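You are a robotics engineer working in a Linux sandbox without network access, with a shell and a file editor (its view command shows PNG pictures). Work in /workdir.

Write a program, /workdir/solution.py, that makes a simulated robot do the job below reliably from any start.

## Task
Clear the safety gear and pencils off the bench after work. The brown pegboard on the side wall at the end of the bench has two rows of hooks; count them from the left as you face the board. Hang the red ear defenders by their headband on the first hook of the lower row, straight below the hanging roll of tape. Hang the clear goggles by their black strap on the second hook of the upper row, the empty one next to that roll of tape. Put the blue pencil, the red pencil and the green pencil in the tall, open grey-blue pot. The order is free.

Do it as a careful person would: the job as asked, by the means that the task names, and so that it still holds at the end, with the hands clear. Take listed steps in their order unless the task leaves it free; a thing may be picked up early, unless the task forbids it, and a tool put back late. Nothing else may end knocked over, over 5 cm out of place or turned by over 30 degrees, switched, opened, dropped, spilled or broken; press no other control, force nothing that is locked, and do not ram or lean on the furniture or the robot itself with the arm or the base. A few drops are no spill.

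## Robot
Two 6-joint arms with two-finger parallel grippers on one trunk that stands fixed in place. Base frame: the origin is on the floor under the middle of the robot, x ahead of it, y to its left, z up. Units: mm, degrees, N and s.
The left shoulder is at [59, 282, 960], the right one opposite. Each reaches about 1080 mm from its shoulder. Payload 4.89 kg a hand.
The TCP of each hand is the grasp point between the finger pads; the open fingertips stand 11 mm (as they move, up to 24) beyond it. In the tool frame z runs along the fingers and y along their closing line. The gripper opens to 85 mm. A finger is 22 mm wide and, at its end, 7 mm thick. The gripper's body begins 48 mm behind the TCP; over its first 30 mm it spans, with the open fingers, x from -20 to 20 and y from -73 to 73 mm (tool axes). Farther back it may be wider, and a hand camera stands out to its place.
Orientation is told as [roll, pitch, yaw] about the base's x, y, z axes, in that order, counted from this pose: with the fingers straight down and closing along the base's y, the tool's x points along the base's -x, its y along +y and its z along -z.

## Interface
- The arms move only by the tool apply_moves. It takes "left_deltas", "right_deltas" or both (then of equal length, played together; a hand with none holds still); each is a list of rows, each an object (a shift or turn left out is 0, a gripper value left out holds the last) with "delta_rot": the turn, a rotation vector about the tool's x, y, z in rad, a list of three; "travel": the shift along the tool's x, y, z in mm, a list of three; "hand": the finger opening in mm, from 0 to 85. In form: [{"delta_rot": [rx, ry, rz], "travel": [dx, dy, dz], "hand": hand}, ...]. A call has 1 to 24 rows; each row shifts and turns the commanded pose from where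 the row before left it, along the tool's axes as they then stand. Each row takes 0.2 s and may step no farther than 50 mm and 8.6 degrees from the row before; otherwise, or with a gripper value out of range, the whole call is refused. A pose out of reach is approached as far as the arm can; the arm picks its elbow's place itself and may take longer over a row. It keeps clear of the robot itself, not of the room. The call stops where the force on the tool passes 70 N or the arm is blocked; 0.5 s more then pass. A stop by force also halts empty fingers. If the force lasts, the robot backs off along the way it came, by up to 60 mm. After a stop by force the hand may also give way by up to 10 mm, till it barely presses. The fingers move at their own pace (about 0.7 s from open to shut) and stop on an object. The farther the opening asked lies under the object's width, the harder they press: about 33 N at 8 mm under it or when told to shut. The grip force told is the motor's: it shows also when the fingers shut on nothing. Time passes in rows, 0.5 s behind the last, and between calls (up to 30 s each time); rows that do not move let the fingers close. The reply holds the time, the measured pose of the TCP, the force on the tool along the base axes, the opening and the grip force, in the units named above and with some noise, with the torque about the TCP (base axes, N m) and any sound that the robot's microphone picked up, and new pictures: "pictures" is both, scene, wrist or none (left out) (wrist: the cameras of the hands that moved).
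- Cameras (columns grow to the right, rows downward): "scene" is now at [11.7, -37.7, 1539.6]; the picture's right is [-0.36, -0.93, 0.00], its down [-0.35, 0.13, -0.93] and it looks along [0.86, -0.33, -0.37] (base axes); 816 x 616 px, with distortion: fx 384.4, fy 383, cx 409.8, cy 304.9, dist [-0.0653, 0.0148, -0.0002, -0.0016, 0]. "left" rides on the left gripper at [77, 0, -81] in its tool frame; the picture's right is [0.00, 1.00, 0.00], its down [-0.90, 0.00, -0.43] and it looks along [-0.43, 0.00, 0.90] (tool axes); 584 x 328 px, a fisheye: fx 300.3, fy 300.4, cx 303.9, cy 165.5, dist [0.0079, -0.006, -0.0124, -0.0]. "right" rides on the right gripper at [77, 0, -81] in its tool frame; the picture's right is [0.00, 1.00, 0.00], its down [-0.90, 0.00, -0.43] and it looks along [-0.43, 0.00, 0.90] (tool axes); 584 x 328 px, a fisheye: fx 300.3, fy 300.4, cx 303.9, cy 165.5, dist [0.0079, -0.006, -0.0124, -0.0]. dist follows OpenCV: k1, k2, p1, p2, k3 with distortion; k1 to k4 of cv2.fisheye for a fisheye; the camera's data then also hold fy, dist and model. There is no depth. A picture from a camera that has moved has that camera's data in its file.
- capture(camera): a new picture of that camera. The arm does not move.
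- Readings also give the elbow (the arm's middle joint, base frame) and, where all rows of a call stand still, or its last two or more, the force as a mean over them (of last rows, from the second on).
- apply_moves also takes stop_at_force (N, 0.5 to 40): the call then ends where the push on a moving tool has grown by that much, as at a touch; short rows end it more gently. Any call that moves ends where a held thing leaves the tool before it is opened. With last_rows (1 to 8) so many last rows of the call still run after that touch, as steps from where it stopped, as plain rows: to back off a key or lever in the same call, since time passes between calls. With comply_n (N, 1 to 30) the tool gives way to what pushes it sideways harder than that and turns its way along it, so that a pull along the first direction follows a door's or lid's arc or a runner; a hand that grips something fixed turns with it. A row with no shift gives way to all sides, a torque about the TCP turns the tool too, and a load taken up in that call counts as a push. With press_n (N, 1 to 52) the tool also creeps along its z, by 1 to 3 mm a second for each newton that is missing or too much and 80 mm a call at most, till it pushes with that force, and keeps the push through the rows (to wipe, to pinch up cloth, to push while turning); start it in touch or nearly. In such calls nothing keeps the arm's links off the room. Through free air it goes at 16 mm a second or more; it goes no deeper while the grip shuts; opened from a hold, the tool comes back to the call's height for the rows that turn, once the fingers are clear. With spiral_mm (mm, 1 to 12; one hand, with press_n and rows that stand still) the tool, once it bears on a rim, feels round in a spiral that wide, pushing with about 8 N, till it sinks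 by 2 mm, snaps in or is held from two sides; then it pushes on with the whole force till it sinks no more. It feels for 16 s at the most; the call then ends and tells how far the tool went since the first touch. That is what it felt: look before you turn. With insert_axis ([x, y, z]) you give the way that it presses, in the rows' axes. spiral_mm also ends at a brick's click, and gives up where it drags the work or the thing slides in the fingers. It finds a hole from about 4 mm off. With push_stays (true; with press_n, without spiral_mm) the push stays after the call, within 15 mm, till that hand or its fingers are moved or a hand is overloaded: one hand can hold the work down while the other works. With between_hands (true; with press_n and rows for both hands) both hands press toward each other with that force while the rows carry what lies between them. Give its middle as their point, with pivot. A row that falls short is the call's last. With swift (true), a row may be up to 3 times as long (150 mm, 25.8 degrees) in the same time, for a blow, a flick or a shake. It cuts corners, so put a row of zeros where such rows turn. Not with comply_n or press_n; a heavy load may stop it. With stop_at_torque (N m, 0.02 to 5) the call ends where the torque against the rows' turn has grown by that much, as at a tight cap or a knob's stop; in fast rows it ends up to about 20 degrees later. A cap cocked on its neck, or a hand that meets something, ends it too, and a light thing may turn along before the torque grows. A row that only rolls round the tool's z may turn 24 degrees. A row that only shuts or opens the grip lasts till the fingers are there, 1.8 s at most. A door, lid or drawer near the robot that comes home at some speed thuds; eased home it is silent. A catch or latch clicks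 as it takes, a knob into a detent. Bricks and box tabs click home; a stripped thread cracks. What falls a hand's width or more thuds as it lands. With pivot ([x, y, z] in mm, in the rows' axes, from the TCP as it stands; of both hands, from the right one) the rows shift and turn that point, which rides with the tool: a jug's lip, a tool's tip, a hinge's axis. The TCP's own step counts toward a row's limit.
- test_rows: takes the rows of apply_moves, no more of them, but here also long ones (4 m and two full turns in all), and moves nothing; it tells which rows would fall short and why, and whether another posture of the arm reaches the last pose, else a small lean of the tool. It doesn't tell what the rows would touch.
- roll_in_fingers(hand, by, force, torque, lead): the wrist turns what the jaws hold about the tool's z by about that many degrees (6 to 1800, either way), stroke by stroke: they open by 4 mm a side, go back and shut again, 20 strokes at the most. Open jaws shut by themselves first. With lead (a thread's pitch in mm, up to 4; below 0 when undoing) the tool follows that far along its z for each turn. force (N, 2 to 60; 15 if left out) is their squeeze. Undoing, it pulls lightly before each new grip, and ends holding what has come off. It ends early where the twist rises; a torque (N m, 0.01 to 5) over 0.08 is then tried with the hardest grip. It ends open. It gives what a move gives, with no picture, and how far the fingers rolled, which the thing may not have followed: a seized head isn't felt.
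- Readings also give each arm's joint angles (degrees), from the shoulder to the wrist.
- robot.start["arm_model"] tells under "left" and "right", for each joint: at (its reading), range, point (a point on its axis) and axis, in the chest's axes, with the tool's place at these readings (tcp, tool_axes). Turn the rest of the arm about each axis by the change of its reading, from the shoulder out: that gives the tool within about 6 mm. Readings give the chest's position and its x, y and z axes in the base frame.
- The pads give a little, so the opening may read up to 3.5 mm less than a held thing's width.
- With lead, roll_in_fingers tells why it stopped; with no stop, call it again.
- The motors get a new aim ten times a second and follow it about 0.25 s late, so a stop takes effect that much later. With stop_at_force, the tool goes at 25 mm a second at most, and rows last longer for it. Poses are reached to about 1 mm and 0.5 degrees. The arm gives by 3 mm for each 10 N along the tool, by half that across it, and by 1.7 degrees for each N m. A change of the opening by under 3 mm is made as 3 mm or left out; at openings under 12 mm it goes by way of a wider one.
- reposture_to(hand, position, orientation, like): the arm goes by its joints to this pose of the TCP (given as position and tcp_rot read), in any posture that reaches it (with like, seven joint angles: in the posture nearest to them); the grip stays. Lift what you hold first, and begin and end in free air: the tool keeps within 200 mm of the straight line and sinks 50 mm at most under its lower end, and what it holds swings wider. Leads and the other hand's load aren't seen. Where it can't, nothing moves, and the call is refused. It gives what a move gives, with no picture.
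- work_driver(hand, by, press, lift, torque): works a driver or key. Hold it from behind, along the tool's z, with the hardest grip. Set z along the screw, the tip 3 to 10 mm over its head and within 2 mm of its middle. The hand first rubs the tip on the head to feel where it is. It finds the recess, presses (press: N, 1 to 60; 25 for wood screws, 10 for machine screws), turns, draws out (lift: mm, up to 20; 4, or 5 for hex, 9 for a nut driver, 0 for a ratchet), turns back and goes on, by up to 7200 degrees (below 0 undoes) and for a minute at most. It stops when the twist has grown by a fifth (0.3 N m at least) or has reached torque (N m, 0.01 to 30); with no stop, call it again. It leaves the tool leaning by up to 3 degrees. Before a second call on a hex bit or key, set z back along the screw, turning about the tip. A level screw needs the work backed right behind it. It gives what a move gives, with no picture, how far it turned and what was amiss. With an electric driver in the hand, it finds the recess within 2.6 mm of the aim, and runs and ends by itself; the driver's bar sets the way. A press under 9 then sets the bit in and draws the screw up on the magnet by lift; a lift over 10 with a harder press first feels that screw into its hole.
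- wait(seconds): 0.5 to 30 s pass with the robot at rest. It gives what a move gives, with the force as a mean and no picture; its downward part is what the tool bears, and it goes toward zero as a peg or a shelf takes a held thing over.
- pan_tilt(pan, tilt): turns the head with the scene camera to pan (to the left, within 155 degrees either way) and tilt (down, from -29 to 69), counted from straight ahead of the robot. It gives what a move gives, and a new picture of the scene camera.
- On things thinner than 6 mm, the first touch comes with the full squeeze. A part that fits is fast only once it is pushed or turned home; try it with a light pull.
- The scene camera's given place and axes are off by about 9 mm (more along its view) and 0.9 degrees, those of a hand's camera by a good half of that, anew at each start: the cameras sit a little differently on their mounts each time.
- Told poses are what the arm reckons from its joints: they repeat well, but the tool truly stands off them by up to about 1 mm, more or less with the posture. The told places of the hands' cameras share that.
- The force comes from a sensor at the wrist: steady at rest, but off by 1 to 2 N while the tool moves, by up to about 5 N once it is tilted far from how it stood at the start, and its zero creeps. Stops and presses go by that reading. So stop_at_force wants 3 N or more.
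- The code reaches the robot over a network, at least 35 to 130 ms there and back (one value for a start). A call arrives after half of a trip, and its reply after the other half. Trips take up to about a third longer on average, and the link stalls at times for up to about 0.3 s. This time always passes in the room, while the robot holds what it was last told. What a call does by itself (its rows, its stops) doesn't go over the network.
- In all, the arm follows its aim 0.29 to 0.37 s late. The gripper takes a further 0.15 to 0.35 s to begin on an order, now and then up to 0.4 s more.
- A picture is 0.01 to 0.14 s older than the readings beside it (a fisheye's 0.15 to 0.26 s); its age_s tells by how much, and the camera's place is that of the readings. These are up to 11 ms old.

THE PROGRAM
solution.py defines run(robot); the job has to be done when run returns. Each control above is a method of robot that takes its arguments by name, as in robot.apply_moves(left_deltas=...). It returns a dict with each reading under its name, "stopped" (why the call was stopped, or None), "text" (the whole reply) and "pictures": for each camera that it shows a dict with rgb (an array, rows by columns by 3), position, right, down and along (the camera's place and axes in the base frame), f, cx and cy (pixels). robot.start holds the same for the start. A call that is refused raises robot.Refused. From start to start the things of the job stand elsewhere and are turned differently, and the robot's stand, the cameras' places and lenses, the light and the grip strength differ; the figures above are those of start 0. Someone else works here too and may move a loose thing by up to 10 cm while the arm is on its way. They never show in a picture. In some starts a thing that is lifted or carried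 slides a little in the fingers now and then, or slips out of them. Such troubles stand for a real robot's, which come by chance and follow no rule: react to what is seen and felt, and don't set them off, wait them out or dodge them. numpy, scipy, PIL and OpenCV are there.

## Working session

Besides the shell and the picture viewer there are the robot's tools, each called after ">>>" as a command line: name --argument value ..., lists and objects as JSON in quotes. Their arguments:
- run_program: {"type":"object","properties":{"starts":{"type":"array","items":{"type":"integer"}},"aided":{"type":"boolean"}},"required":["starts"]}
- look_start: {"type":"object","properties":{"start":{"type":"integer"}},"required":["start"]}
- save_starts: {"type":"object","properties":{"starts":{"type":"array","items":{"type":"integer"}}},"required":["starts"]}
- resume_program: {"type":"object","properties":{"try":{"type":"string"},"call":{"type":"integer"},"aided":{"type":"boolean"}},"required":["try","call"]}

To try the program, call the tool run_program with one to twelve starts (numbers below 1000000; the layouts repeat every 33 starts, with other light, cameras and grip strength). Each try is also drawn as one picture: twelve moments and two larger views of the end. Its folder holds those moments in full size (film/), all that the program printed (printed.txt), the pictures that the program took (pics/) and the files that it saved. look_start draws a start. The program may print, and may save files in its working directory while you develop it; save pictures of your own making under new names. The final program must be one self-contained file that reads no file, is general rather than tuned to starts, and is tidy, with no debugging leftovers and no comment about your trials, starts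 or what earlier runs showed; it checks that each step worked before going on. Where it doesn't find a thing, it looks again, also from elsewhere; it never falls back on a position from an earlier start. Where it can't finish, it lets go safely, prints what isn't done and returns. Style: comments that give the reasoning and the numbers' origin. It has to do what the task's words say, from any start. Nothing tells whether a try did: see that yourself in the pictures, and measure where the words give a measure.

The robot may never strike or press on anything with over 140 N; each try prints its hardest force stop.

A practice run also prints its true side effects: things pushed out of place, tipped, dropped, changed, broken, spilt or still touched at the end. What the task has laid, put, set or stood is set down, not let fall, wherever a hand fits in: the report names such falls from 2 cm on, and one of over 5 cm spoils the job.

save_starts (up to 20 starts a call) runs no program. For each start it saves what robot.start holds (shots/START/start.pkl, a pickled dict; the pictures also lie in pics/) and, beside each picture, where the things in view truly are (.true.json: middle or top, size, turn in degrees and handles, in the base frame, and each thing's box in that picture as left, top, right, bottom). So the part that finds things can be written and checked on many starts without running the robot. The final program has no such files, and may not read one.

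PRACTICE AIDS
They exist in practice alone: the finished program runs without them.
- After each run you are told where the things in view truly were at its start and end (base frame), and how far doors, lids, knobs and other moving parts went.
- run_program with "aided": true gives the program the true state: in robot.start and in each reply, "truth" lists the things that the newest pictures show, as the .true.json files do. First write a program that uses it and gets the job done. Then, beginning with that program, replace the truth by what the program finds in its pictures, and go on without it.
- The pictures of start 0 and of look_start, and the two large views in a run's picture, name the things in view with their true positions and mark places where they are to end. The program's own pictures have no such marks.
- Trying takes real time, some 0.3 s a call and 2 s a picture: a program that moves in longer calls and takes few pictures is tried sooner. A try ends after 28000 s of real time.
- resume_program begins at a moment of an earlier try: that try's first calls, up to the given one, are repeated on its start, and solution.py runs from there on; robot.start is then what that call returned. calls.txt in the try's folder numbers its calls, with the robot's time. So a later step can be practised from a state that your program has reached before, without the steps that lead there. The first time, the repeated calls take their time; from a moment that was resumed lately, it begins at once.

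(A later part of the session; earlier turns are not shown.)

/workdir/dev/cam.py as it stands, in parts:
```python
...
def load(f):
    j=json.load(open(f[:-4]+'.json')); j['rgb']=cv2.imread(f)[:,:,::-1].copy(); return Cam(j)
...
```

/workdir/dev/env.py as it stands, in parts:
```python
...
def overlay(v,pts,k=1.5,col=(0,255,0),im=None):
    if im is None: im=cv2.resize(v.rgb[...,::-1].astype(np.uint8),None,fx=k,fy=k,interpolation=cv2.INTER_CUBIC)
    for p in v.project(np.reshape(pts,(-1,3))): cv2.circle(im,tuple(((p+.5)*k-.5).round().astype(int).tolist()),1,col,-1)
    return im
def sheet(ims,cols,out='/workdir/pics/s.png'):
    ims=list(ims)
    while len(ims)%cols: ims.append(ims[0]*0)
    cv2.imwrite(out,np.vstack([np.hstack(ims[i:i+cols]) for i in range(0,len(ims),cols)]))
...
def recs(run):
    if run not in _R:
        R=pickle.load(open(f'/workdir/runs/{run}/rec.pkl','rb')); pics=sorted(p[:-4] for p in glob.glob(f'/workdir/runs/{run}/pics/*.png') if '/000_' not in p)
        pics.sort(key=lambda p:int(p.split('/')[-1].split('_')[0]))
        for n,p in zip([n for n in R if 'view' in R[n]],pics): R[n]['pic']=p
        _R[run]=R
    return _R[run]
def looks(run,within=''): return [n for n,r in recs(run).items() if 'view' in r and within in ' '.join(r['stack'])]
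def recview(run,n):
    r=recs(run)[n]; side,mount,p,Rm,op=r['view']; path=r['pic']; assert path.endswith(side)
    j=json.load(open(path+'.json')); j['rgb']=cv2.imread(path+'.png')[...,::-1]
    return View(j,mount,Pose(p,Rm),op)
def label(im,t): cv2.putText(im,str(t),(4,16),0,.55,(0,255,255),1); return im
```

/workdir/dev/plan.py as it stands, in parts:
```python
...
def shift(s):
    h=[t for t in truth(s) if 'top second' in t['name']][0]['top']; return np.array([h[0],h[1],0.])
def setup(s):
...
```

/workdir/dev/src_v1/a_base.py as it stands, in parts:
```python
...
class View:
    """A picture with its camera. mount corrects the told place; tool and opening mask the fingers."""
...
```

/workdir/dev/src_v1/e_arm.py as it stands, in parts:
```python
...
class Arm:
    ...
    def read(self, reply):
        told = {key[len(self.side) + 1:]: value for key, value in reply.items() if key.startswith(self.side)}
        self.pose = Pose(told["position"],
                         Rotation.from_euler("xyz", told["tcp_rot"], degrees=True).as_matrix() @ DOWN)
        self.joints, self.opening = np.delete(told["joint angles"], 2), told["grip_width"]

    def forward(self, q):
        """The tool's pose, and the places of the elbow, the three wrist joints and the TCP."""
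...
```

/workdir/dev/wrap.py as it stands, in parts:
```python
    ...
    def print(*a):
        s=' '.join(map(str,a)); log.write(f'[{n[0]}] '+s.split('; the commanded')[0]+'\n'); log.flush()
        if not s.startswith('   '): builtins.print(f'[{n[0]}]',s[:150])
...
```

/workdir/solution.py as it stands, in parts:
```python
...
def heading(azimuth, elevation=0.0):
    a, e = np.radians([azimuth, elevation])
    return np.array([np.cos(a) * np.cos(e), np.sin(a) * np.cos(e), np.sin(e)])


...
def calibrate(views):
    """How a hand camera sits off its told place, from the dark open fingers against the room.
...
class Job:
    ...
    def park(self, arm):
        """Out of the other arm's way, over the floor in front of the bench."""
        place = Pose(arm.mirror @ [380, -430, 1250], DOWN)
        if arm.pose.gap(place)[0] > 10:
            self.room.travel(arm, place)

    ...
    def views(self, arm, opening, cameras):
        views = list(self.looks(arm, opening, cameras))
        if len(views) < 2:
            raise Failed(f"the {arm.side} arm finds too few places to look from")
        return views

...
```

```bash
cd /workdir; sed -n 331,800p src/g_job.py
```

```text
                raise Failed("the loop has swung round in the fingers")
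            return gear.held_fit(view, held)

        held = hold()
        _, yaw = cheapest([self.hang_plan(gear, held)], "to the hook")
        self.room.travel(arm, self.at_hook(gear, held, yaw, 0), gear, held)
        for stage in (1, 2):
            held = hold()
            goal = self.at_hook(gear, held, yaw, stage)
            if arm.follow([goal], 8, touch=6):
                # Within 15 mm of its place the loop is over the stem, and has only met the board.
                if stage == 1 or arm.pose.gap(goal)[0] > 15:
                    hook.pose = None
                    raise Failed("the loop has met something on its way over the hook")
                arm.follow([arm.pose.backed(3)])
        into = hook.pose.R[:, 1]
        for _ in range(2):
            held, over = hold(), arm.pose
            drop = gear.hanging(hook)(gear.apex) - (over * held)(gear.apex)
            seat = over.shifted(drop - (drop @ into) * into)
            borne = (arm.follow([seat.shifted(10 * Z)], 5, touch=4)
                     or arm.follow([seat.shifted(-14 * Z)], 1.5, touch=4))
            print("   borne", borne, round(arm.pose.p[2] - seat.p[2], 1), yaw, drop.round(1))
            if borne and arm.pose.p[2] < seat.p[2] + 10:
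                break
            # Borne too high it sits on the hook's tip, not borne it is before the hook: go farther in.
            arm.follow([over], 8, touch=6)
            arm.follow([over.shifted(10 * into)], 3, touch=6)
        else:
            hook.pose = None
            raise Failed("the hook is not felt under the loop")
        self.let_go(arm, 28)
        arm.follow([arm.pose.backed(55)], 6, touch=8)
        arm.follow([self.at_hook(gear, held, yaw, 0)], 20, touch=8)

    def stand(self, pencil):
        if self.pot.pose is None and not self.find_anywhere(self.pot):
            raise Failed("the pot cannot be found")
        for _ in range(3):
            if self.grip_plan(pencil)[0] == np.inf:
                self.draw_out(pencil)
        arm, held = self.pick(pencil)
        watcher, blocked = self.room.other(arm), []
        for _ in range(4):
            _, azimuth = self.pot_plan(arm, pencil, held, blocked)
            self.room.travel(arm, self.at_pot(pencil, held, azimuth, 200), pencil, held)
            place = self.pot.pose
            view = self.watch_pot(watcher, azimuth)
            if self.pot.pose.gap(place)[0] > Pot.SLACK:
                continue
            held, place = pencil.held_fit(view, arm.pose, held), self.pot.pose
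            arm.follow([self.at_pot(pencil, held, azimuth, 180)], 15)
            over = arm.pose
            felt = (arm.follow([self.at_pot(pencil, held, azimuth, 30)], 8, touch=4)
                    or arm.follow([self.at_pot(pencil, held, azimuth, -10)], 2, touch=3))
            foot = arm.pose(pencil.ends(held)[1]) - place.p
            print("   felt", felt, foot.round(1), azimuth)
            if not felt or foot[2] > Pot.FLOOR + 15:
                blocked.append(azimuth)
            # The bench feels like the pot's floor, so the pot must still be seen in its place.
            elif self.pot.refit([watcher.look()]) and self.pot.pose.gap(place)[0] < Pot.SLACK:
                break
            arm.follow([over], 15)
        else:
            raise Failed("the pencil does not reach the pot's floor")
        self.let_go(arm, 20)
        arm.follow([arm.pose.shifted(50 * Z - 40 * heading(azimuth))], 12, touch=6)

    def back_off(self, arm):
        """Leaves the bench upward, and the pegboard by drawing back, a held loop lifted off first."""
        board, loaded = self.room.board, self.holding and self.holding[0] is arm
        if board is not None and board.inverse()(arm.pose.p)[1] > -150:
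            if loaded:
                arm.follow([arm.pose.shifted(25 * Z)], 8, touch=8)
            arm.follow([Pose(arm.pose.p - 130 * board.R[:, 1], turn(Z, 15) @ arm.pose.R)], 10, touch=8)
        elif arm.pose.p[2] < self.room.bench + 100 and not loaded:
            if self.EMPTY < arm.opening < 16:
                arm.grip(20)
            arm.follow([arm.pose.backed(40), arm.pose.backed(40).shifted(90 * Z)], 15)
        elif self.pot.pose is not None and np.linalg.norm(arm.pose.p - self.pot.pose(Pot.HEIGHT * Z)) < 110:
            arm.follow([arm.pose.shifted(170 * Z)], 15)

    def recover(self):
        """Lays a held thing back where it was taken from, and gets both hands into free air."""
        for arm in self.arms:
            arm.play([{}] * 3)    # fingers that have lost their load need a moment to shut
            self.back_off(arm)
        if self.holding and self.holding[0].opening > self.EMPTY:
            arm, thing, tool = self.holding
            if np.linalg.norm((arm.pose.p - tool.p)[:2]) > 10:
                self.park(self.room.other(arm))
                self.room.travel(arm, tool.shifted(90 * Z), thing, tool.inverse() * thing.pose)
            arm.follow([tool.shifted(-8 * Z)], 4, touch=6)
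            self.let_go(arm, 26)
            self.back_off(arm)
        self.holding = None

    # ---- the whole job

    def clear_away(self, thing, known):
        """Puts a thing in its place and sees it there. known: it lies where it was last found."""
        for _ in range(self.TRIES):
            try:
                if not known and not self.find_nearby(thing):
                    if self.in_place([thing]):
                        return True
                    if not self.find_anywhere(thing):
                        print(f"{thing.name}: not found")
                        return False
                (self.hang if thing in self.hooks else self.stand)(thing)
                if self.in_place([thing]):
                    return True
                print(f"{thing.name}: not seen in its place")
            except Failed as failure:
                print(f"{thing.name}: {failure}")
                self.recover()
            known = False
        return False

    def work(self):
        self.survey()
        self.find_hooks()
        goods = list(self.todo)
        for first_round in (True, False):
            waiting = list(self.todo)
            while waiting:
                # The one with the most room first, as taking it makes room for its neighbours. The
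                # bulky gear has a head start, and the lower hook one over the upper.
                waiting.sort(key=lambda t: self.grip_plan(t)[0] + (0, 1, 4, 4, 4)[goods.index(t)])
                thing = waiting.pop(0)
                if self.clear_away(thing, first_round and thing.pose is not None):
                    self.todo.remove(thing)
            # A later placing may have disturbed an earlier one.
            seen = self.in_place(goods)
            self.todo = [thing for thing in goods if thing not in seen]
            if not self.todo:
                break
        for arm in self.arms:
            self.park(arm)


def run(robot):
    job = Job(robot)
    try:
        job.work()
    except (Failed, robot.Refused) as failure:
        print("Stopped:", failure)
    print("Not done: " + ", ".join(thing.name for thing in job.todo) if job.todo else "All done.")
```

```bash
cd /workdir; sed -n 158,198p src/d_things.py; cat dev/wrap.py dev/env.py dev/ed.py dev/plan.py dev/tr.py
```

```text
        # Dark on the loop and not dark beside it; red on the cups. That gives about 0.5 each.
        probes = [(darks, self.line, 1.0), (darks, self.line + 22 * self.normals, -0.35),
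                  (darks, self.line - 22 * self.normals, -0.35)]
        if len(self.red):
            probes.append((reds, self.red, 1.0))
        pad, found = int(margin / cell), []
        for yaw in range(0, 360, 5):
            score = 0.0
            for images, points, weight in probes:
                for point in points @ turn(Z, yaw).T:
                    i, j = np.round(point[:2] / cell).astype(int) + pad
                    score = score + weight / len(points) * layer(images, point[2])[
                        i:i + len(xs) - 2 * pad, j:j + len(ys) - 2 * pad]
            i, j = np.unravel_index(score.argmax(), score.shape)
            found.append((score.max(), xs[i + pad], ys[j + pad], yaw))
        rough, x, y, yaw = max(found)
        pose, score = self.lying_fit(views, standing_at([x, y, bench, yaw]))
        # The cups vouch for the headband; the strap has only its own, sharper, outline.
        there = rough > 0.68 if len(self.red) else rough > 0.3 and score > 0.4
        print("   find", self.name, round(rough, 2), round(score, 2), there)
        if there:
            self.pose = pose
        return there


def ear_defenders():
    """Sizes from pictures: a padded band on a 107 mm circle, and two cups 100 x 56 x 82 mm."""
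    cups = [ball(np.array([-138, y, 42]), np.array([50, 28, 41])) for y in (-34, 34)]
    return Gear("ear defenders", half_span=53.5, depth=54, dip=12, lean=13, width=34, thickness=9,
                body=np.vstack(cups), red=grid([-160, -138, -116], [-42, 42], [58]), holds=(57, 66, 76))


def goggles():
    """Sizes from pictures: a 20 mm strap that slopes down from a frame 164 mm wide and 76 high."""
    frame = [np.array([-82, 0, z]) - [depth, 80, 0] * heading(a)
             for a in range(-90, 91, 6) for depth in (45, 76) for z in (2, 20, 38, 57, 76)]
    return Gear("goggles", half_span=80.5, depth=60.5, dip=20, lean=0, width=21, thickness=2,
                body=np.array(frame), red=np.empty((0, 3)), holds=(52, 42, 64))




_run=run
def run(robot):
    import pickle,builtins,sys,traceback
    global print
    log=open('log.txt','w'); rec={}; n=[0]
    def print(*a):
        s=' '.join(map(str,a)); log.write(f'[{n[0]}] '+s.split('; the commanded')[0]+'\n'); log.flush()
        if not s.startswith('   '): builtins.print(f'[{n[0]}]',s[:150])
    class P:
        start=robot.start; Refused=robot.Refused
        def __getattr__(s,k):
            def f(**kw):
                r=getattr(robot,k)(**kw); n[0]+=1
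                st=[x.name for x in traceback.extract_stack()[:-1] if x.filename==__file__ or 'solution' in x.filename]
                rec[n[0]]=dict({a:b for a,b in r.items() if a!='pictures'},kw=kw,stack=st)
                return r
            return f
    look=Arm.look
    def look2(self):
        v=look(self); rec[n[0]]['view']=(self.side,self.mount,self.pose.p,self.pose.R,self.opening); return v
    Arm.look=look2
    sv=Job.survey
    def sv2(self):
        sv(self); np.save('fixed.npy',self.room.fixed.astype(np.float32))
    Job.survey=sv2
    for cls,name in((Gear,'held_fit'),(Gear,'refit'),(Gear,'hangs_on'),(Pencil,'held_fit'),(Pencil,'refit')):
        def wrap(fn,name):
            def g(self,*a):
                pk=lambda x:(x.p,x.R) if isinstance(x,Pose) else (x.pose.p,x.pose.R) if isinstance(x,Hook) else None
                d=rec[n[0]].setdefault('fit',dict(name=self.name,fn=name,pose=pk(self.pose),args=[pk(x) for x in a]))
                r=fn(self,*a); d['out']=pk(r); d['after']=pk(self.pose); return r
            return g
        setattr(cls,name,wrap(getattr(cls,name),name))
    try: _run(P())
    finally: pickle.dump(rec,open('rec.pkl','wb'))
import glob,pickle,json,time,sys
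for f in sorted(glob.glob('/workdir/src/*.py')): exec(compile(open(f).read(),f,'exec'))
def tool_of(r,side): return Pose(r[side+'_position'],Rotation.from_euler('xyz',r[side+'_tcp_rot'],degrees=True).as_matrix()@DOWN)
def mkview(r,side,mount=np.zeros(6)):
    if side=='scene': return View(r['pictures'][side])
    return View(r['pictures'][side],mount,tool_of(r,side),r[side+'_grip_width'])
def truth(s):
    T={}
    for c in ['scene','left','right']:
        for t in json.load(open(f'/workdir/shots/{s%33}/pics/000_{c}.true.json'))['things']: T[(t['name'],tuple(t.get('centre',t.get('top'))))]=t
    return list(T.values())
def dataset(path):
    D=pickle.load(open(path+'/data.pkl','rb')); M={}
    for side,k in(('right','calR'),('left','calL')): M[side]=calibrate([mkview(r,side) for r in D[k]])
    V={}
    for k,rs in D.items():
        side=list(rs[0]['pictures'])[0]; V[k]=[mkview(r,side,M.get(side)) for r in rs]
    return V,M
def drawcloud(P,k=1.):
    P=P[np.argsort(P[:,2])]; im=np.zeros((int(620*k),int(1400*k),3),np.uint8); col=cv2.applyColorMap(np.clip((P[:,2]-845)*1.2,0,255).astype(np.uint8),cv2.COLORMAP_TURBO)[:,0]
    u=((650-P[:,1])*k).astype(int); v=((1130-P[:,0])*k).astype(int); ok=(u>=0)&(v>=0)&(u<im.shape[1]-1)&(v<im.shape[0]-1)
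    for a in(0,1):
        for b in(0,1): im[v[ok]+a,u[ok]+b]=col[ok]
    return im
def picview(path,mount=np.zeros(6),opening=0):
    j=json.load(open(path+'.json')); j['rgb']=cv2.imread(path+'.png')[...,::-1]
    v=View(j); tool=v.told*HAND_CAMERA.inverse()
    return View(j,mount,tool,opening)
def overlay(v,pts,k=1.5,col=(0,255,0),im=None):
    if im is None: im=cv2.resize(v.rgb[...,::-1].astype(np.uint8),None,fx=k,fy=k,interpolation=cv2.INTER_CUBIC)
    for p in v.project(np.reshape(pts,(-1,3))): cv2.circle(im,tuple(((p+.5)*k-.5).round().astype(int).tolist()),1,col,-1)
    return im
def sheet(ims,cols,out='/workdir/pics/s.png'):
    ims=list(ims)
    while len(ims)%cols: ims.append(ims[0]*0)
    cv2.imwrite(out,np.vstack([np.hstack(ims[i:i+cols]) for i in range(0,len(ims),cols)]))
_R={}
def recs(run):
    if run not in _R:
        R=pickle.load(open(f'/workdir/runs/{run}/rec.pkl','rb')); pics=sorted(p[:-4] for p in glob.glob(f'/workdir/runs/{run}/pics/*.png') if '/000_' not in p)
        pics.sort(key=lambda p:int(p.split('/')[-1].split('_')[0]))
        for n,p in zip([n for n in R if 'view' in R[n]],pics): R[n]['pic']=p
        _R[run]=R
    return _R[run]
def looks(run,within=''): return [n for n,r in recs(run).items() if 'view' in r and within in ' '.join(r['stack'])]
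def recview(run,n):
    r=recs(run)[n]; side,mount,p,Rm,op=r['view']; path=r['pic']; assert path.endswith(side)
    j=json.load(open(path+'.json')); j['rgb']=cv2.imread(path+'.png')[...,::-1]
    return View(j,mount,Pose(p,Rm),op)
def label(im,t): cv2.putText(im,str(t),(4,16),0,.55,(0,255,255),1); return im
def sub(path,old,new,count=1):
    path='/workdir/src/'+path; s=open(path).read(); assert s.count(old)==count,(path,s.count(old),old[:60]); open(path,'w').write(s.replace(old,new))
def between(path,a,b,new):
    path='/workdir/src/'+path; s=open(path).read(); assert s.count(a)==1,(s.count(a),a); i=s.index(a); j=s.index(b,i) if b else len(s); open(path,'w').write(s[:i]+new+s[j:])
A,B,C,D,E,F,G='a_base.py b_map.py c_board.py d_things.py e_arm.py f_room.py g_job.py'.split()
exec(open('/workdir/dev/env.py').read())
class FR:
    def __init__(s,st): s.start=st
B=np.column_stack([-X,-Y,Z])
def shift(s):
    h=[t for t in truth(s) if 'top second' in t['name']][0]['top']; return np.array([h[0],h[1],0.])
def setup(s):
    st=pickle.load(open(f'/workdir/shots/{s}/start.pkl','rb')); J=Job(FR(st)); T=truth(s); get=lambda n:[t for t in T if n in t['name']]
    hk=np.array(get('top second')[0]['top'])+[0,-50,-7]
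    J.room.bench=850; J.room.board=Pose(hk,B)
    for g,n,ap,h in zip(J.hooks,('ear','gogg'),(88,78),(hk+[177.8,0,-203.2],hk)):
        t=get(n)[0]; g.pose=standing_at([*t['centre'][:2],850,t['yaw']+90])*Pose([ap,0,0],np.eye(3)); J.hooks[g].pose=Pose(h,B)
    J.pot.pose=standing_at([*get('pot')[0]['centre'][:2],850,0])
    for p,t in zip(J.pencils,get('pencil')): p.pose=standing_at([*t['centre'][:2],853.6,t['yaw']])*Pose([-87.5,0,0],np.eye(3))
    own=sorted(glob.glob(f'/workdir/runs/*_start{s}/fixed.npy'))
    J.room.fixed=np.load(own[-1]).astype(float) if own else pickle.load(open('/workdir/dev/obst10.pkl','rb'))-shift(10)+shift(s)
    return J
def put(arm,pose): arm.pose=pose; arm.joints=arm.solve(pose)
if __name__=='__main__':
  for s in map(int,sys.argv[1:]) if sys.argv[1:] else range(33):
    J=setup(s); t0=time.time(); out=f'{s:2d}'; J.room.front=shift(s)[0]+80
    for a in J.arms: put(a,Pose(a.mirror@[380,-430,1250],DOWN)); a.opening=8
    goods=list(J.todo); W=list(goods)
    while W:
        W.sort(key=lambda t:J.grip_plan(t)[0]+(0,1,4,4,4)[goods.index(t)]); p=W.pop(0)
        c,a,G,o=J.grip_plan(p)
        if p in J.hooks:
            g=p
            if G is None: out+=f' | {g.name} NONE'; continue
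            hc,yaw=J.hang_plan(g,G.inverse()); out+=f' | {g.name[:3]} {c:.1f} w{yaw} y{G.p[1]:.0f}'
            try:
                w=J.room.way(J.right,(g.pose*G).backed(140)); put(J.right,(g.pose*G).shifted(90*Z))
                w2=J.room.way(J.right,J.at_hook(g,G.inverse(),yaw,0),g,G.inverse())
            except Failed as e: out+=' !!'+str(e)
            g.pose=g.hanging(J.hooks[g]); put(J.right,Pose([380,-430,1250],DOWN)); J.todo.remove(g); continue
        if G is None:
            try: c,a,G,sh=J.rake_plan(p); out+=f' | RAKE {a.side[0]} {c:.1f} {G.p.round()} x{G.R[:,0].round(1)} {sh[:2].round()}'; p.pose=p.pushed(G.p[0],p.pose.R.T@sh); c,a,G,o=J.grip_plan(p)
            except Failed: pass
        if G is None: out+=' | pencil NONE'; continue
        try: pc,az=J.pot_plan(a,p,G.inverse())
        except Failed as e: pc,az=np.inf,0
        out+=f' | {a.side[0]} {c:.1f} x{G.p[0]:.0f} az{az:.0f}'; p.pose=None; J.todo.remove(p)
        put(a,J.at_pot(p,G.inverse(),az,200)); w=J.room.other(a); foot=J.pot.pose.p; k=0
        for off in (85,100,70,115):
            for d in (340,400):
                e=foot+d*heading(az-w.mirror[1,1]*off)+330*Z
                try: J.room.way(w,aim_camera(e,foot+200*Z-e,-Z)); k+=1
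                except Failed: pass
                if k>=2: break
            if k>=2: break
        if k<2: out+=f' WATCH{k}'
        put(a,Pose(a.mirror@[380,-430,1250],DOWN))
    rim=J.pot.pose(140*Z); a=J.right if rim[1]<-60 else J.left
    out+=' top '+''.join('1' if a.solve(aim_camera(e,rim-e,-X)) is not None else '0' for e in [rim-260*heading(z,-e) for e in (50,38) for z in (0,-25,25)])
    print(out,f'{time.time()-t0:.0f}s',flush=True)
exec(open('/workdir/dev/env.py').read())
run,name=sys.argv[1:3]; a,b=map(int,sys.argv[3:5]); R=recs(run); side=sys.argv[5] if len(sys.argv)>5 else 'right'
for n in range(a,b+1):
    r=R[n]; t=[(x['centre'],x['yaw'],x.get('tilt')) for x in r.get('truth',[]) if name in x['name']] if 'view' in r else ''
    print(n,'>'.join(x for x in r['stack'][3:-1] if x not in('play','follow','f','look2','<genexpr>','clear_away'))[-32:],np.round(r[side+'_position']).astype(int),r[side+'_grip_width'],r[side+'_wrist_force'],'STOP' if r['stopped'] else '',t)
```

```bash
cd /workdir; ls runs | tail -20; cat runs/015_start60/printed.txt | head -120; cat runs/015_start60/log.txt | sed -n 75,100p | cut -c1-330
```

```text
006_start27
006_start30
007_start0
008_start0
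009_start0
010_start0
011_start0
012_start1
012_start2
013_start3
014_start14
014_start2
014_start20
014_start30
015_start35
015_start47
015_start51
015_start60
015_start62
015_start63
[88] ear defenders: the right arm was stopped: stopped in row 6 (right hand): the arm was blocked (forearm on something outside); the commanded pose is now
[147] goggles: no clear way to the hook
[254] green pencil: the green pencil is not where it was
[307] All done.
[239]    find pot 0.61 0.58 [760.6 -24.5]
[239]    held blue pencil 0.38 [-1.  0.]
[242]    stopped: stopped in row 17 (right hand): the force on the tool changed by as much as was asked
[242]    felt True [ -3.1 -23.5   4.1] 50.0
[243]    find pot 0.67 0.64 [762.8 -27. ]
[249]    find pot 0.72 0.72 [762.3 -26.4]
[249]    in pot blue pencil 489 0.14
[252]    aligned green pencil 0.74 1.0 -1
[254]    aligned green pencil 0.27 0.51 28
[254] green pencil: the green pencil is not where it was
[265]    find green pencil 0.28 794.9633796124522 443.0844659435993 90
[265]    aligned green pencil 0.54 1.0 0
[269]    aligned green pencil 0.72 1.0 -4
[271]    aligned green pencil 0.76 1.0 2
[273]    stopped: stopped in row 7 (left hand): the force on the tool changed by as much as was asked
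[274]    reach green pencil left [ 0.8 -0.1  2.7] [148.  -0.  21.] 16
[275]    width 8.3
[282]    find pot 0.92 0.81 [756.3 -34.4]
[282]    held green pencil 0.39 [ 0. -1.]
[285]    stopped: stopped in row 13 (left hand): the force on the tool changed by as much as was asked
[285]    felt True [-13.8  16.3   9. ] -50.0
[286]    find pot 0.83 0.72 [756.4 -34.2]
[294]    find pot 0.75 0.7 [762.3 -25.9]
[294]    in pot green pencil 460 -0.27
[299]    hangs ear defenders 0.75
[302]    hangs goggles 0.81
```

```bash
cd /workdir; grep -nE '^\[(7[0-9]|8[0-9]|9[0-9]|10[0-9]|11[0-9])\]' runs/015_start60/log.txt | cut -c1-250; python - <<'E'
exec(open('/workdir/dev/env.py').read())
R=recs('015_start60')
for n in range(80,90):
    r=R[n]; print(n,r['right_position'],r['right_tcp_rot'],r['right_joint angles'],r['right_elbow'],r['right_wrist_force'],r['stopped'])
E
cat shots/27/pics/000_scene.true.json | python -c "
import json,sys
for t in json.load(sys.stdin)['things']: print({k:v for k,v in t.items() if k!='box'})"
```

```text
14:[70]    refit ear defenders 0.46 [4.8 0.5]
15:[72]    reach ear defenders right [ 0.2 -0.4 -0.1] [-24. -46.  31.] 30
16:[73]    width 10.9
17:[75]    held ear defenders 0.61 [3.6 3.9]
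18:[79]    held ear defenders 0.61 [2.1 1.7]
19:[81]    held ear defenders 0.6 [3.5 3.1]
20:[83]    held ear defenders 0.51 [1.  1.1]
21:[84]    stopped: stopped in row 5 (right hand): the force on the tool changed by as much as was asked
22:[84]    borne True 21.0 8 [ 10.1   0.3 -32.3]
23:[87]    held ear defenders 0.46 [2.7 2.2]
24:[88]    stopped: stopped in row 6 (right hand): the arm was blocked (forearm on something outside)
25:[88] ear defenders: the right arm was stopped: stopped in row 6 (right hand): the arm was blocked (forearm on something outside)
26:[97]    stopped: stopped in row 3 (right hand): the force on the tool changed by as much as was asked
27:[108]    find ear defenders 0.94 0.49 True
28:[111]    refit ear defenders 0.39 [8.6 0.9]
29:[113]    refit ear defenders 0.43 [6.4 1.8]
30:[115]    reach ear defenders right [-0.1  0.4  0.2] [-24. -46.  31.] 30
31:[116]    width 10.4
32:[118]    held ear defenders 0.66 [4.4 4. ]
80 [621.3, -700.8, 1462.7] [108.7, 52.3, -143.4] [-23.5, 13.2, 0.0, 84.8, 203.7, 133.8, 132.8] [151.9, -452.1, 1374.0] [0.1, -3.1, 0.2] None
81 [621.4, -700.8, 1462.6] [108.6, 52.3, -143.4] [-23.5, 13.2, 0.0, 84.8, 203.7, 133.8, 132.8] [151.9, -452.1, 1374.0] [0.1, -3.1, 0.1] None
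82 [620.5, -778.0, 1461.1] [111.7, 54.8, -144.7] [-30.3, 17.8, 0.0, 79.7, 204.0, 131.2, 135.7] [174.8, -479.1, 1365.1] [0.6, -3.3, -0.5] None
83 [620.4, -777.9, 1461.2] [111.7, 54.8, -144.7] [-30.3, 17.8, 0.0, 79.7, 204.0, 131.2, 135.7] [174.8, -479.1, 1365.1] [0.5, -3.4, 0.0] None
84 [626.5, -775.3, 1449.9] [111.7, 54.8, -144.7] [-29.8, 18.7, 0.0, 80.2, 205.4, 131.7, 135.6] [180.9, -482.0, 1362.8] [0.4, -3.2, 0.3] stopped in row 5 (right hand): the force on the tool changed by as much as was asked; the commanded pose now lies on the row's line, as far along as the tool got
85 [619.2, -780.1, 1460.6] [111.7, 54.8, -144.7] [-30.7, 17.6, 0.0, 80.0, 204.0, 130.9, 135.8] [174.2, -480.1, 1365.1] [0.4, -3.3, -0.1] None
86 [621.2, -785.6, 1463.0] [111.9, 54.8, -144.5] [-31.2, 18.1, 0.0, 79.2, 203.6, 130.3, 136.1] [176.0, -481.8, 1363.8] [0.5, -3.1, -0.1] None
87 [621.1, -785.6, 1463.0] [111.9, 54.8, -144.5] [-31.2, 18.1, 0.0, 79.2, 203.6, 130.3, 136.1] [176.0, -481.8, 1363.8] [0.4, -3.2, -0.1] None
88 [621.3, -778.7, 1460.8] [114.0, 55.4, -142.6] [-30.6, 18.5, 0.0, 79.5, 205.6, 130.7, 136.1] [180.0, -482.9, 1363.0] [0.1, -3.5, 0.1] stopped in row 6 (right hand): the arm was blocked (forearm on something outside); the commanded pose is now the measured one
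89 [621.3, -778.6, 1460.9] [114.0, 55.4, -142.5] [-30.6, 18.5, 0.0, 79.5, 205.6, 130.7, 136.1] [179.0, -483.0, 1363.0] [0.3, -3.4, 0.0] None
{'name': 'ear defenders', 'centre': [682.0, -356.0, 891.0], 'size': [126.0, 191.0, 82.0], 'yaw': 78.0, 'tilt': 0, 'foot_top_z': [850.0, 932.0], 'handles': [[594.0, -337.0, 867.0]]}
{'name': 'safety goggles', 'centre': [710.0, -180.0, 887.0], 'size': [164.0, 159.0, 76.0], 'yaw': 90.0, 'tilt': 1, 'foot_top_z': [849.0, 926.0]}
{'name': 'top second tool board hook', 'top': [501.0, -778.0, 1656.0], 'size': [6.0, 38.0], 'yaw': -180.0}
{'name': 'worn pencil', 'centre': [803.0, 76.0, 854.0], 'size': [175.0, 8.0, 7.0], 'yaw': -4.0, 'tilt': 0, 'foot_top_z': [850.0, 857.0]}
{'name': 'blue brush pot', 'centre': [763.0, -28.0, 920.0], 'size': [100.0, 100.0, 140.0], 'yaw': -176.0, 'tilt': 0, 'foot_top_z': [850.0, 990.0]}
{'name': 'worn pencil', 'centre': [616.0, 14.0, 854.0], 'size': [175.0, 8.0, 7.0], 'yaw': 117.0, 'tilt': 0, 'foot_top_z': [850.0, 857.0]}
{'name': 'worn pencil', 'centre': [799.0, 384.0, 854.0], 'size': [175.0, 8.0, 7.0], 'yaw': 91.0, 'tilt': 0, 'foot_top_z': [850.0, 857.0]}
{'name': 'porcelain mill jar', 'centre': [700.0, 404.0, 895.0], 'size': [128.0, 90.0, 90.0], 'yaw': 90.0, 'tilt': 0, 'foot_top_z': [850.0, 940.0]}
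```

```bash
cd /workdir; python - <<'E'
exec(open('/workdir/dev/plan.py').read().split("if __name__")[0])
J=setup(27); a=J.right
R=recs('015_start60')
for n in (83,84,88):
    q=np.delete(R[n]['right_joint angles'],2)
    print(n,a.forward(q)[1].round())
# all successful hangs in 015: chain at release
for run in sorted(glob.glob('/workdir/runs/01[45]_*')):
    run=run.split('/')[-1]
    try: R=recs(run)
    except Exception as e: print(run,e); continue
    for n,r in R.items():
        if 'let_go' in r['stack'] and 'hang' in r['stack']:
            q=np.delete(r['right_joint angles'],2); st=pickle.load(open(f'/workdir/shots/{int(run.split("start")[1])%33}/start.pkl','rb'))
            ch=a.forward(q)[1]; print(run,n,q,ch[1].round(),ch[2].round(),ch[3].round(),ch[4].round(), shift(int(run.split("start")[1])))
E
ls runs/015_start60 runs/015_start60/film
```

```text
83 [[ 172. -486. 1365.]
 [ 508. -682. 1313.]
 [ 575. -566. 1313.]
 [ 551. -552. 1409.]
 [ 621. -778. 1461.]]
84 [[ 178. -488. 1362.]
 [ 515. -680. 1302.]
 [ 581. -564. 1302.]
 [ 556. -550. 1398.]
 [ 627. -776. 1449.]]
88 [[ 176. -489. 1363.]
 [ 510. -686. 1308.]
 [ 578. -571. 1308.]
 [ 552. -556. 1404.]
 [ 623. -781. 1459.]]
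014_start14 173 [-28.2  15.7  80.5 189.2 135.5 142.6] [ 505. -659. 1327.] [ 568. -541. 1327.] [ 564. -538. 1427.] [ 631. -771. 1435.] [ 501. -778.    0.]
014_start14 202 [-40.8  -3.5  79.1 182.7 127.9 120.9] [ 328. -651. 1482.] [ 415. -550. 1482.] [ 393. -531. 1577.] [ 434. -763. 1633.] [ 501. -778.    0.]
014_start2 129 [-27.9  16.   80.2 189.  136.7 144.8] [ 508. -657. 1326.] [ 571. -539. 1326.] [ 566. -537. 1426.] [ 630. -770. 1434.] [ 501. -778.    0.]
014_start2 158 [-39.6  -2.3  76.6 179.4 130.9 121.5] [ 338. -650. 1491.] [ 423. -547. 1491.] [ 403. -530. 1587.] [ 438. -765. 1635.] [ 501. -778.    0.]
014_start20 87 [-28.3  15.5  79.1 185.7 135.3 140.3] [ 504. -659. 1338.] [ 568. -542. 1338.] [ 566. -541. 1438.] [ 634. -773. 1441.] [ 501. -778.    0.]
014_start20 116 [-40.6  -3.2  77.9 180.2 128.6 122.7] [ 329. -651. 1488.] [ 416. -549. 1488.] [ 396. -532. 1584.] [ 436. -765. 1635.] [ 501. -778.    0.]
014_start30 86 [-36.3  22.5  72.2 189.3 130.5 141.2] [ 506. -748. 1320.] [ 585. -640. 1320.] [ 579. -635. 1420.] [ 634. -871. 1435.] [ 501. -878.    0.]
014_start30 114 [-51.5   3.5  72.4 182.1 118.  122.9] [ 313. -738. 1480.] [ 418. -655. 1480.] [ 400. -633. 1576.] [ 439. -864. 1635.] [ 501. -878.    0.]
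015_start35 130 [-41.6  -2.5  75.2 176.2 125.8 113.5] [ 326. -656. 1501.] [ 415. -556. 1501.] [ 397. -541. 1598.] [ 446. -774. 1644.] [ 501. -778.    0.]
015_start35 158 [-27.1  20.6  77.1 199.7 140.8 133.4] [ 539. -665. 1305.] [ 600. -546. 1305.] [ 582. -537. 1403.] [ 629. -772. 1435.] [ 501. -778.    0.]
015_start47 112 [-26.9  21.2  78.3 206.9 138.6 131.4] [ 542. -665. 1291.] [ 603. -545. 1291.] [ 576. -532. 1387.] [ 630. -763. 1435.] [ 501. -778.    0.]
015_start47 141 [-36.7   1.2  71.8 177.2 140.8 121.7] [ 368. -649. 1499.] [ 448. -542. 1499.] [ 428. -528. 1596.] [ 435. -767. 1634.] [ 501. -778.    0.]
015_start51 87 [-25.7  27.1  68.4 198.9 139.7 134.1] [ 586. -673. 1301.] [ 644. -553. 1301.] [ 623. -543. 1398.] [ 681. -775. 1434.] [ 551. -778.    0.]
015_start51 119 [-38.4   2.7  71.9 180.3 126.7 120.7] [ 372. -667. 1489.] [ 455. -563. 1489.] [ 434. -546. 1585.] [ 490. -775. 1637.] [ 551. -778.    0.]
015_start60 129 [-29.1  18.7  79.7 198.9 134.6 136.6] [ 518. -675. 1305.] [ 583. -558. 1305.] [ 567. -549. 1403.] [ 633. -780. 1435.] [ 501. -778.    0.]
015_start60 183 [-40.9  -1.9  74.7 177.  127.3 110.3] [ 333. -656. 1501.] [ 420. -555. 1501.] [ 402. -539. 1598.] [ 447. -772. 1645.] [ 501. -778.    0.]
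015_start62 87 [-29.1  19.   81.8 206.1 132.4 134.3] [ 518. -675. 1288.] [ 583. -558. 1288.] [ 559. -545. 1385.] [ 631. -772. 1432.] [ 501. -778.    0.]
015_start62 183 [ -29.    13.7   62.6  188.3  135.7 -163.3] [ 481. -654. 1466.] [ 546. -537. 1466.] [ 513. -519. 1558.] [ 566. -746. 1622.] [ 501. -778.    0.]
015_start63 296 [-51.6   3.9  70.9 179.5 117.2 121.9] [ 313. -739. 1487.] [ 418. -656. 1487.] [ 402. -636. 1583.] [ 445. -868. 1638.] [ 501. -878.    0.]
015_start63 505 [-34.7  26.7  69.6 199.9 134.6 133.2] [ 538. -751. 1297.] [ 614. -641. 1297.] [ 594. -627. 1394.] [ 635. -863. 1434.] [ 501. -878.    0.]
runs/015_start60:
calls.txt
film
film.png
fixed.npy
log.txt
pics
printed.txt
rec.pkl
solution.py

runs/015_start60/film:
00_0s.png
01_25s.png
02_64s.png
03_111s.png
04_149s.png
05_197s.png
06_274s.png
07_345s.png
08_432s.png
09_534s.png
10_745s.png
11_857s.png
```

View /workdir/runs/015_start60/film/04_149s.png

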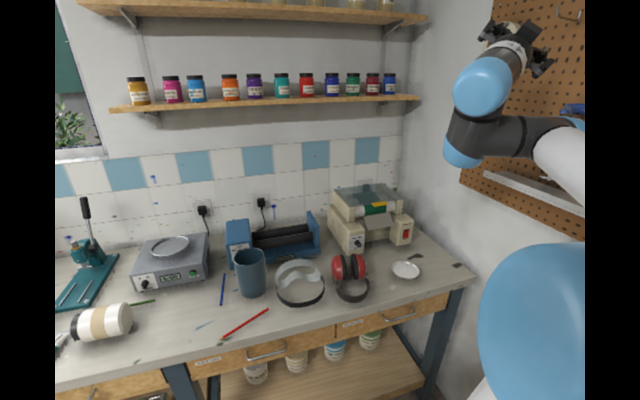

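```bash
cd /workdir; python - <<'E'
exec(open('/workdir/dev/env.py').read())
R=recs('015_start60')
seen={}
for n,r in R.items():
    for t in r.get('truth',[]):
        k=(t['name'],tuple(np.round(np.array(t.get('centre',t.get('top')))/30).astype(int)))
        if k not in seen: seen[k]=t; 
for k,t in seen.items():
    c=t.get('centre',t.get('top'))
    if c[2]>1050 and 'ear' not in t['name'] and 'gogg' not in t['name'] and 'pencil' not in t['name']: print({a:b for a,b in t.items() if a!='box'})
print(looks('015_start60'))
E
```

```text
{'name': 'top second tool board hook', 'top': [501.0, -778.0, 1656.0], 'size': [6.0, 38.0], 'yaw': -180.0}
{'name': 'roller guard', 'centre': [963.0, -550.0, 1055.0], 'handles': [[860.0, -550.0, 1056.0]], 'moves': 'turns', 'axis': [0.0, 1.0, 0.0], 'pivot': [1070.0, -550.0, 1055.0], 'now': -0.0, 'shut_open': [0.0, 95.0]}
{'name': 'g clamp', 'centre': [429.0, -812.0, 1377.0], 'size': [194.0, 99.0, 27.0], 'yaw': -9.0, 'tilt': 91, 'foot_top_z': [1275.0, 1479.0], 'handles': [[394.0, -812.0, 1405.0]]}
{'name': 'masking tape', 'centre': [678.0, -805.0, 1618.0], 'size': [112.0, 112.0, 25.0], 'yaw': -10.0, 'tilt': 93, 'foot_top_z': [1548.0, 1687.0]}
{'name': 'bottom left tool board hook', 'top': [678.0, -778.0, 1453.0], 'size': [6.0, 38.0], 'yaw': -180.0}
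{'name': 'cross screwdriver', 'centre': [195.0, -781.0, 1360.0], 'size': [204.0, 34.0, 31.0], 'yaw': -132.0, 'tilt': 90, 'foot_top_z': [1258.0, 1462.0], 'handles': [[196.0, -780.0, 1417.0]]}
{'name': 'rubber mallet', 'centre': [120.0, -810.0, 1504.0], 'size': [319.0, 101.0, 58.0], 'yaw': 89.0, 'tilt': 95, 'foot_top_z': [1343.0, 1666.0], 'handles': [[120.0, -806.0, 1605.0]]}
{'name': 'pigment jar', 'centre': [1105.0, -612.0, 1494.0], 'size': [58.0, 58.0, 88.0], 'yaw': -93.0, 'tilt': 0, 'foot_top_z': [1450.0, 1538.0]}
{'name': 'pigment jar', 'centre': [1110.0, -526.0, 1494.0], 'size': [58.0, 58.0, 88.0], 'yaw': -123.0, 'tilt': 0, 'foot_top_z': [1450.0, 1538.0]}
{'name': 'pigment jar', 'centre': [1101.0, -431.0, 1494.0], 'size': [58.0, 58.0, 88.0], 'yaw': -80.0, 'tilt': 0, 'foot_top_z': [1450.0, 1538.0]}
{'name': 'pigment jar', 'centre': [1112.0, -329.0, 1494.0], 'size': [58.0, 58.0, 88.0], 'yaw': -66.0, 'tilt': 0, 'foot_top_z': [1450.0, 1538.0]}
{'name': 'pigment jar', 'centre': [1095.0, -42.0, 1494.0], 'size': [58.0, 58.0, 88.0], 'yaw': -98.0, 'tilt': 0, 'foot_top_z': [1450.0, 1538.0]}
{'name': 'pigment jar', 'centre': [1096.0, 73.0, 1494.0], 'size': [58.0, 58.0, 88.0], 'yaw': -113.0, 'tilt': 0, 'foot_top_z': [1450.0, 1538.0]}
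{'name': 'tube crimper lever', 'centre': [1052.0, 526.0, 1065.0], 'handles': [[1068.0, 526.0, 1108.0]], 'moves': 'turns', 'axis': [0.0, -1.0, 0.0], 'pivot': [1018.0, 560.0, 966.0], 'now': -0.0, 'shut_open': [0.0, 80.0]}
[2, 4, 6, 8, 12, 14, 16, 18, 20, 22, 24, 28, 30, 32, 34, 36, 38, 41, 43, 45, 47, 49, 51, 53, 55, 57, 60, 62, 65, 68, 70, 75, 79, 81, 83, 87, 102, 104, 106, 108, 111, 113, 118, 122, 124, 126, 136, 140, 142, 147, 156, 158, 160, 162, 165, 167, 172, 176, 178, 180, 189, 196, 198, 209, 213, 221, 226, 228, 239, 243, 249, 252, 254, 259, 261, 263, 265, 269, 271, 282, 286, 294, 299, 302, 306]
```

```bash
cd /workdir; python - <<'E'
exec(open('/workdir/dev/env.py').read())
run='015_start60'; R=recs(run)
ns=looks(run,'find_hooks'); print(ns)
ims=[]
for n in ns[:6]:
    v=recview(run,n); print(n,v.pose.p.round())
    pts=[[x,y,z] for x in range(100,800,20) for y,z in ((-828,1250),(-728,1250),(-828,1200))]
    ims.append(label(overlay(v,np.array(pts,float),1.2),n))
sheet(ims,2)
E
```

```text
[41, 43, 45, 47, 49, 51, 53, 55, 57, 60, 62, 65]
41 [ 377. -389. 1467.]
43 [ 446. -398. 1548.]
45 [ 516. -419. 1479.]
47 [ 586. -557. 1386.]
49 [ 543. -605. 1328.]
51 [ 651. -601. 1270.]
```

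View /workdir/pics/s.png

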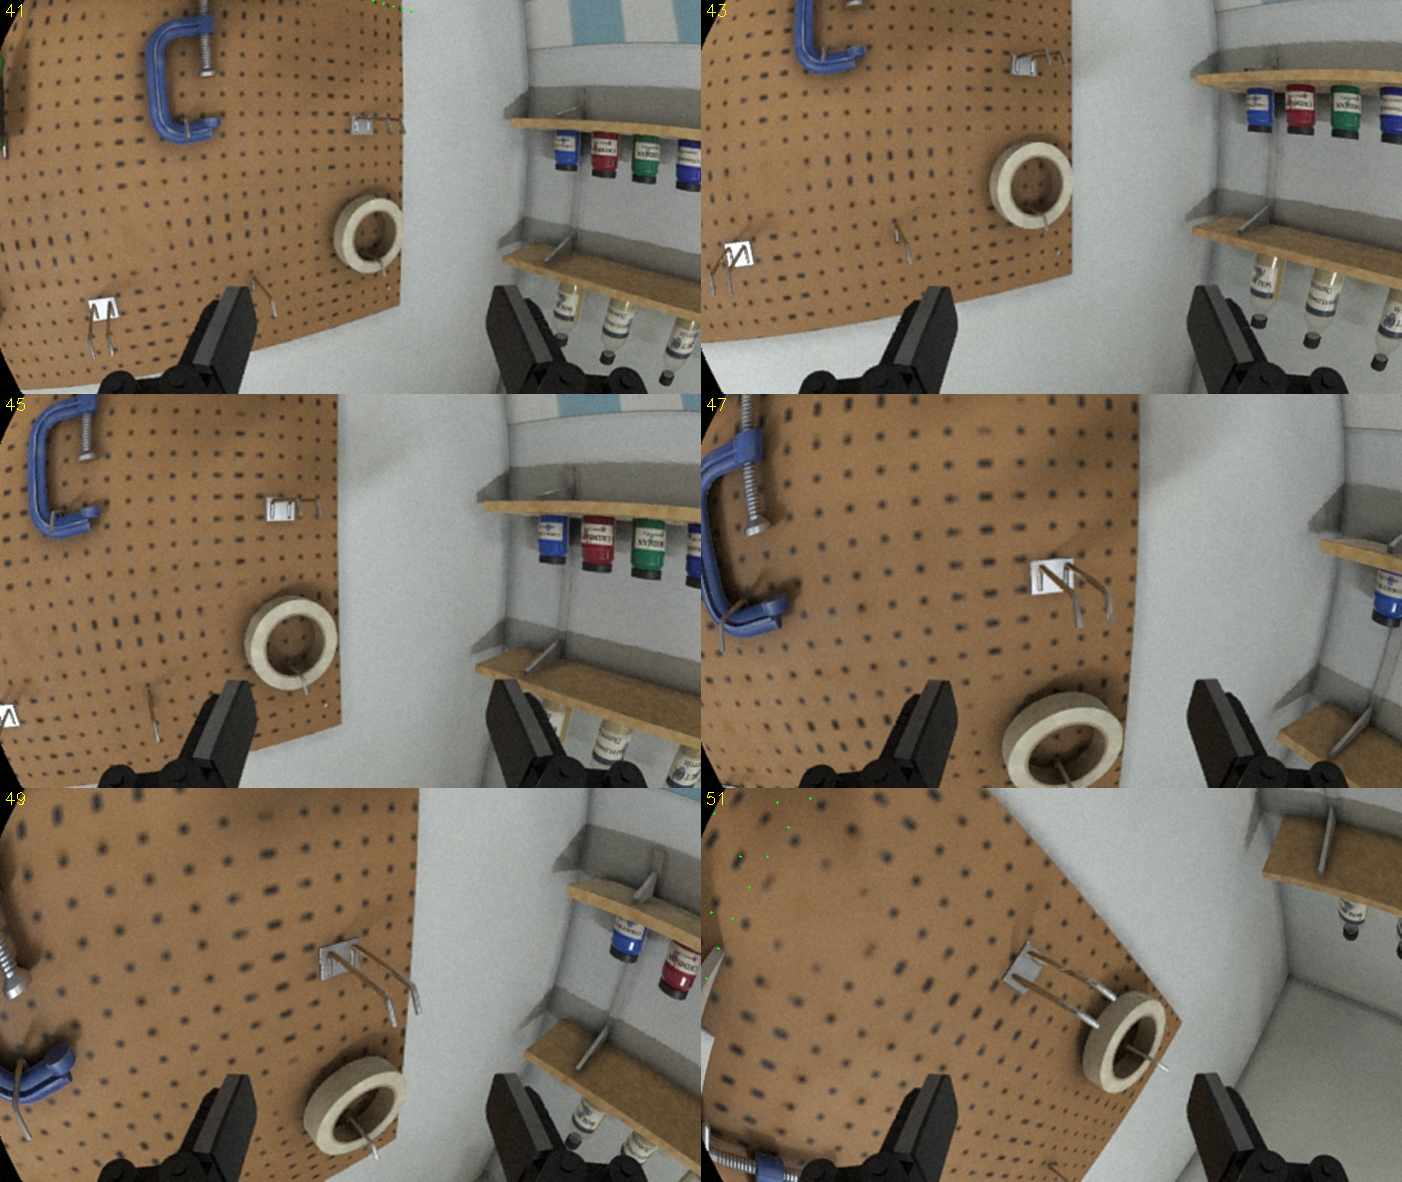

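```bash
cd /workdir; cp solution.py dev/solution_015.py; cat src/*.py > solution.py; cat >> solution.py <<'E'


def run(robot):
    import pickle
    job=Job(robot); a=job.right; out=[]
    job.room.bench=1000
    a.mount=calibrate(job.views(a,85,[(a.mirror@eye,heading(0,-85),-X) for eye in ([600,-240,1250],[560,-420,1250])]))
    job.park(job.left)
    tgt=np.array([500,-760,1260.])
    cams=[(np.array(e,float),tgt-e,top) for e,top in (([380,-430,1480],-Z),([480,-480,1500],-Z),([330,-480,1330],-Z),([450,-450,1270],X-Z),([300,-560,1500],-Z),([560,-560,1480],X))]
    for v in job.looks(a,85,cams): out.append(v); print(v.pose.p)
    pickle.dump([(v.rgb.astype(np.uint8),v.pose.p,v.pose.R,v.K,v.dist) for v in out],open('ledge.pkl','wb'))
E
```

```text
(no output)
```

>>> run_program --starts '[60]' --aided true

```text
start 60: the program ran to its end; ended at 54 s after 19 calls; force stops 0; side effects: none; picture: runs/016_start60/film.png
truly, at the start (base frame, mm): ear defenders middle [682.0, -356.0, 891.0], turned 78.0 degrees; safety goggles middle [710.0, -180.0, 887.0], turned 90.0 degrees; top second tool board hook top [501.0, -778.0, 1656.0], turned -180.0 degrees; worn pencil middle [803.0, 76.0, 854.0], turned -4.0 degrees; blue brush pot middle [763.0, -28.0, 920.0], turned -176.0 degrees; worn pencil middle [616.0, 14.0, 854.0], turned 117.0 degrees; worn pencil middle [799.0, 384.0, 854.0], turned 91.0 degrees; porcelain mill jar middle [700.0, 404.0, 895.0], turned 90.0 degrees
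truly, at the end (base frame, mm): ear defenders middle [682.0, -356.0, 891.0], turned 78.0 degrees; bottom left tool board hook top [678.0, -778.0, 1453.0], turned -180.0 degrees; safety goggles middle [710.0, -180.0, 887.0], turned 90.0 degrees; top second tool board hook top [501.0, -778.0, 1656.0], turned -180.0 degrees; worn pencil middle [803.0, 76.0, 854.0], turned -4.0 degrees; blue brush pot middle [763.0, -28.0, 920.0], turned -176.0 degrees; worn pencil middle [616.0, 14.0, 854.0], turned 117.0 degrees; worn pencil middle [799.0, 384.0, 854.0], turned 91.0 degrees; g clamp middle [429.0, -812.0, 1377.0], turned -9.0 degrees; masking tape middle [678.0, -805.0, 1618.0], turned -10.0 degrees; cross screwdriver middle [195.0, -781.0, 1360.0], turned -132.0 degrees
truly, parts that move: three roll mill gap dial turns from 0 (shut) to 60 (open) degrees: 0 at the start, 0 to 0 on the way, 0 at the end; front jar roller turns from 0 (shut) to 360 (open) degrees: 0 at the start, 0 to 0 on the way, 0 at the end; feed roller of the mill turns from 0 (shut) to 360 (open) degrees: 0 at the start, 0 to 0 on the way, 0 at the end; back jar roller turns from 0 (shut) to 360 (open) degrees: 0 at the start, 0 to 0 on the way, 0 at the end; three roll mill run switch turns from -7 (shut) to 7 (open) degrees: -7 at the start, -7 to -7 on the way, -7 at the end; roller guard turns from 0 (shut) to 95 (open) degrees: -0 at the start, -0 to -0 on the way, -0 at the end; middle roller of the mill turns from 0 (shut) to 360 (open) degrees: -0 at the start, -0 to -0 on the way, -0 at the end
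[ 374.29458121 -420.56988357 1473.61964663]
[ 477.73600117 -469.80284585 1495.1769985 ]
[ 455.14904148 -443.39562211 1260.99271892]
[ 291.31687989 -553.8416902  1494.83752407]
[ 571.69279032 -556.75224037 1480.28200217]
```

```bash
cd /workdir; cat > dev/t30.py <<'E'
exec(open('/workdir/dev/env.py').read())
L=pickle.load(open('runs/016_start60/ledge.pkl','rb')); V=[]
for rgb,p,R,K,d in L:
    V.append(View(dict(rgb=rgb,position=p,right=R[:,0],down=R[:,1],along=R[:,2],f=K[0,0],fy=K[1,1],cx=K[0,2],cy=K[1,2],dist=d,model='fisheye')))
if __name__=='__main__':
    sheet([label(overlay(v,np.empty((0,3)),1.2),i) for i,v in enumerate(V)],2)
E
python dev/t30.py
```

```text
(no output)
```

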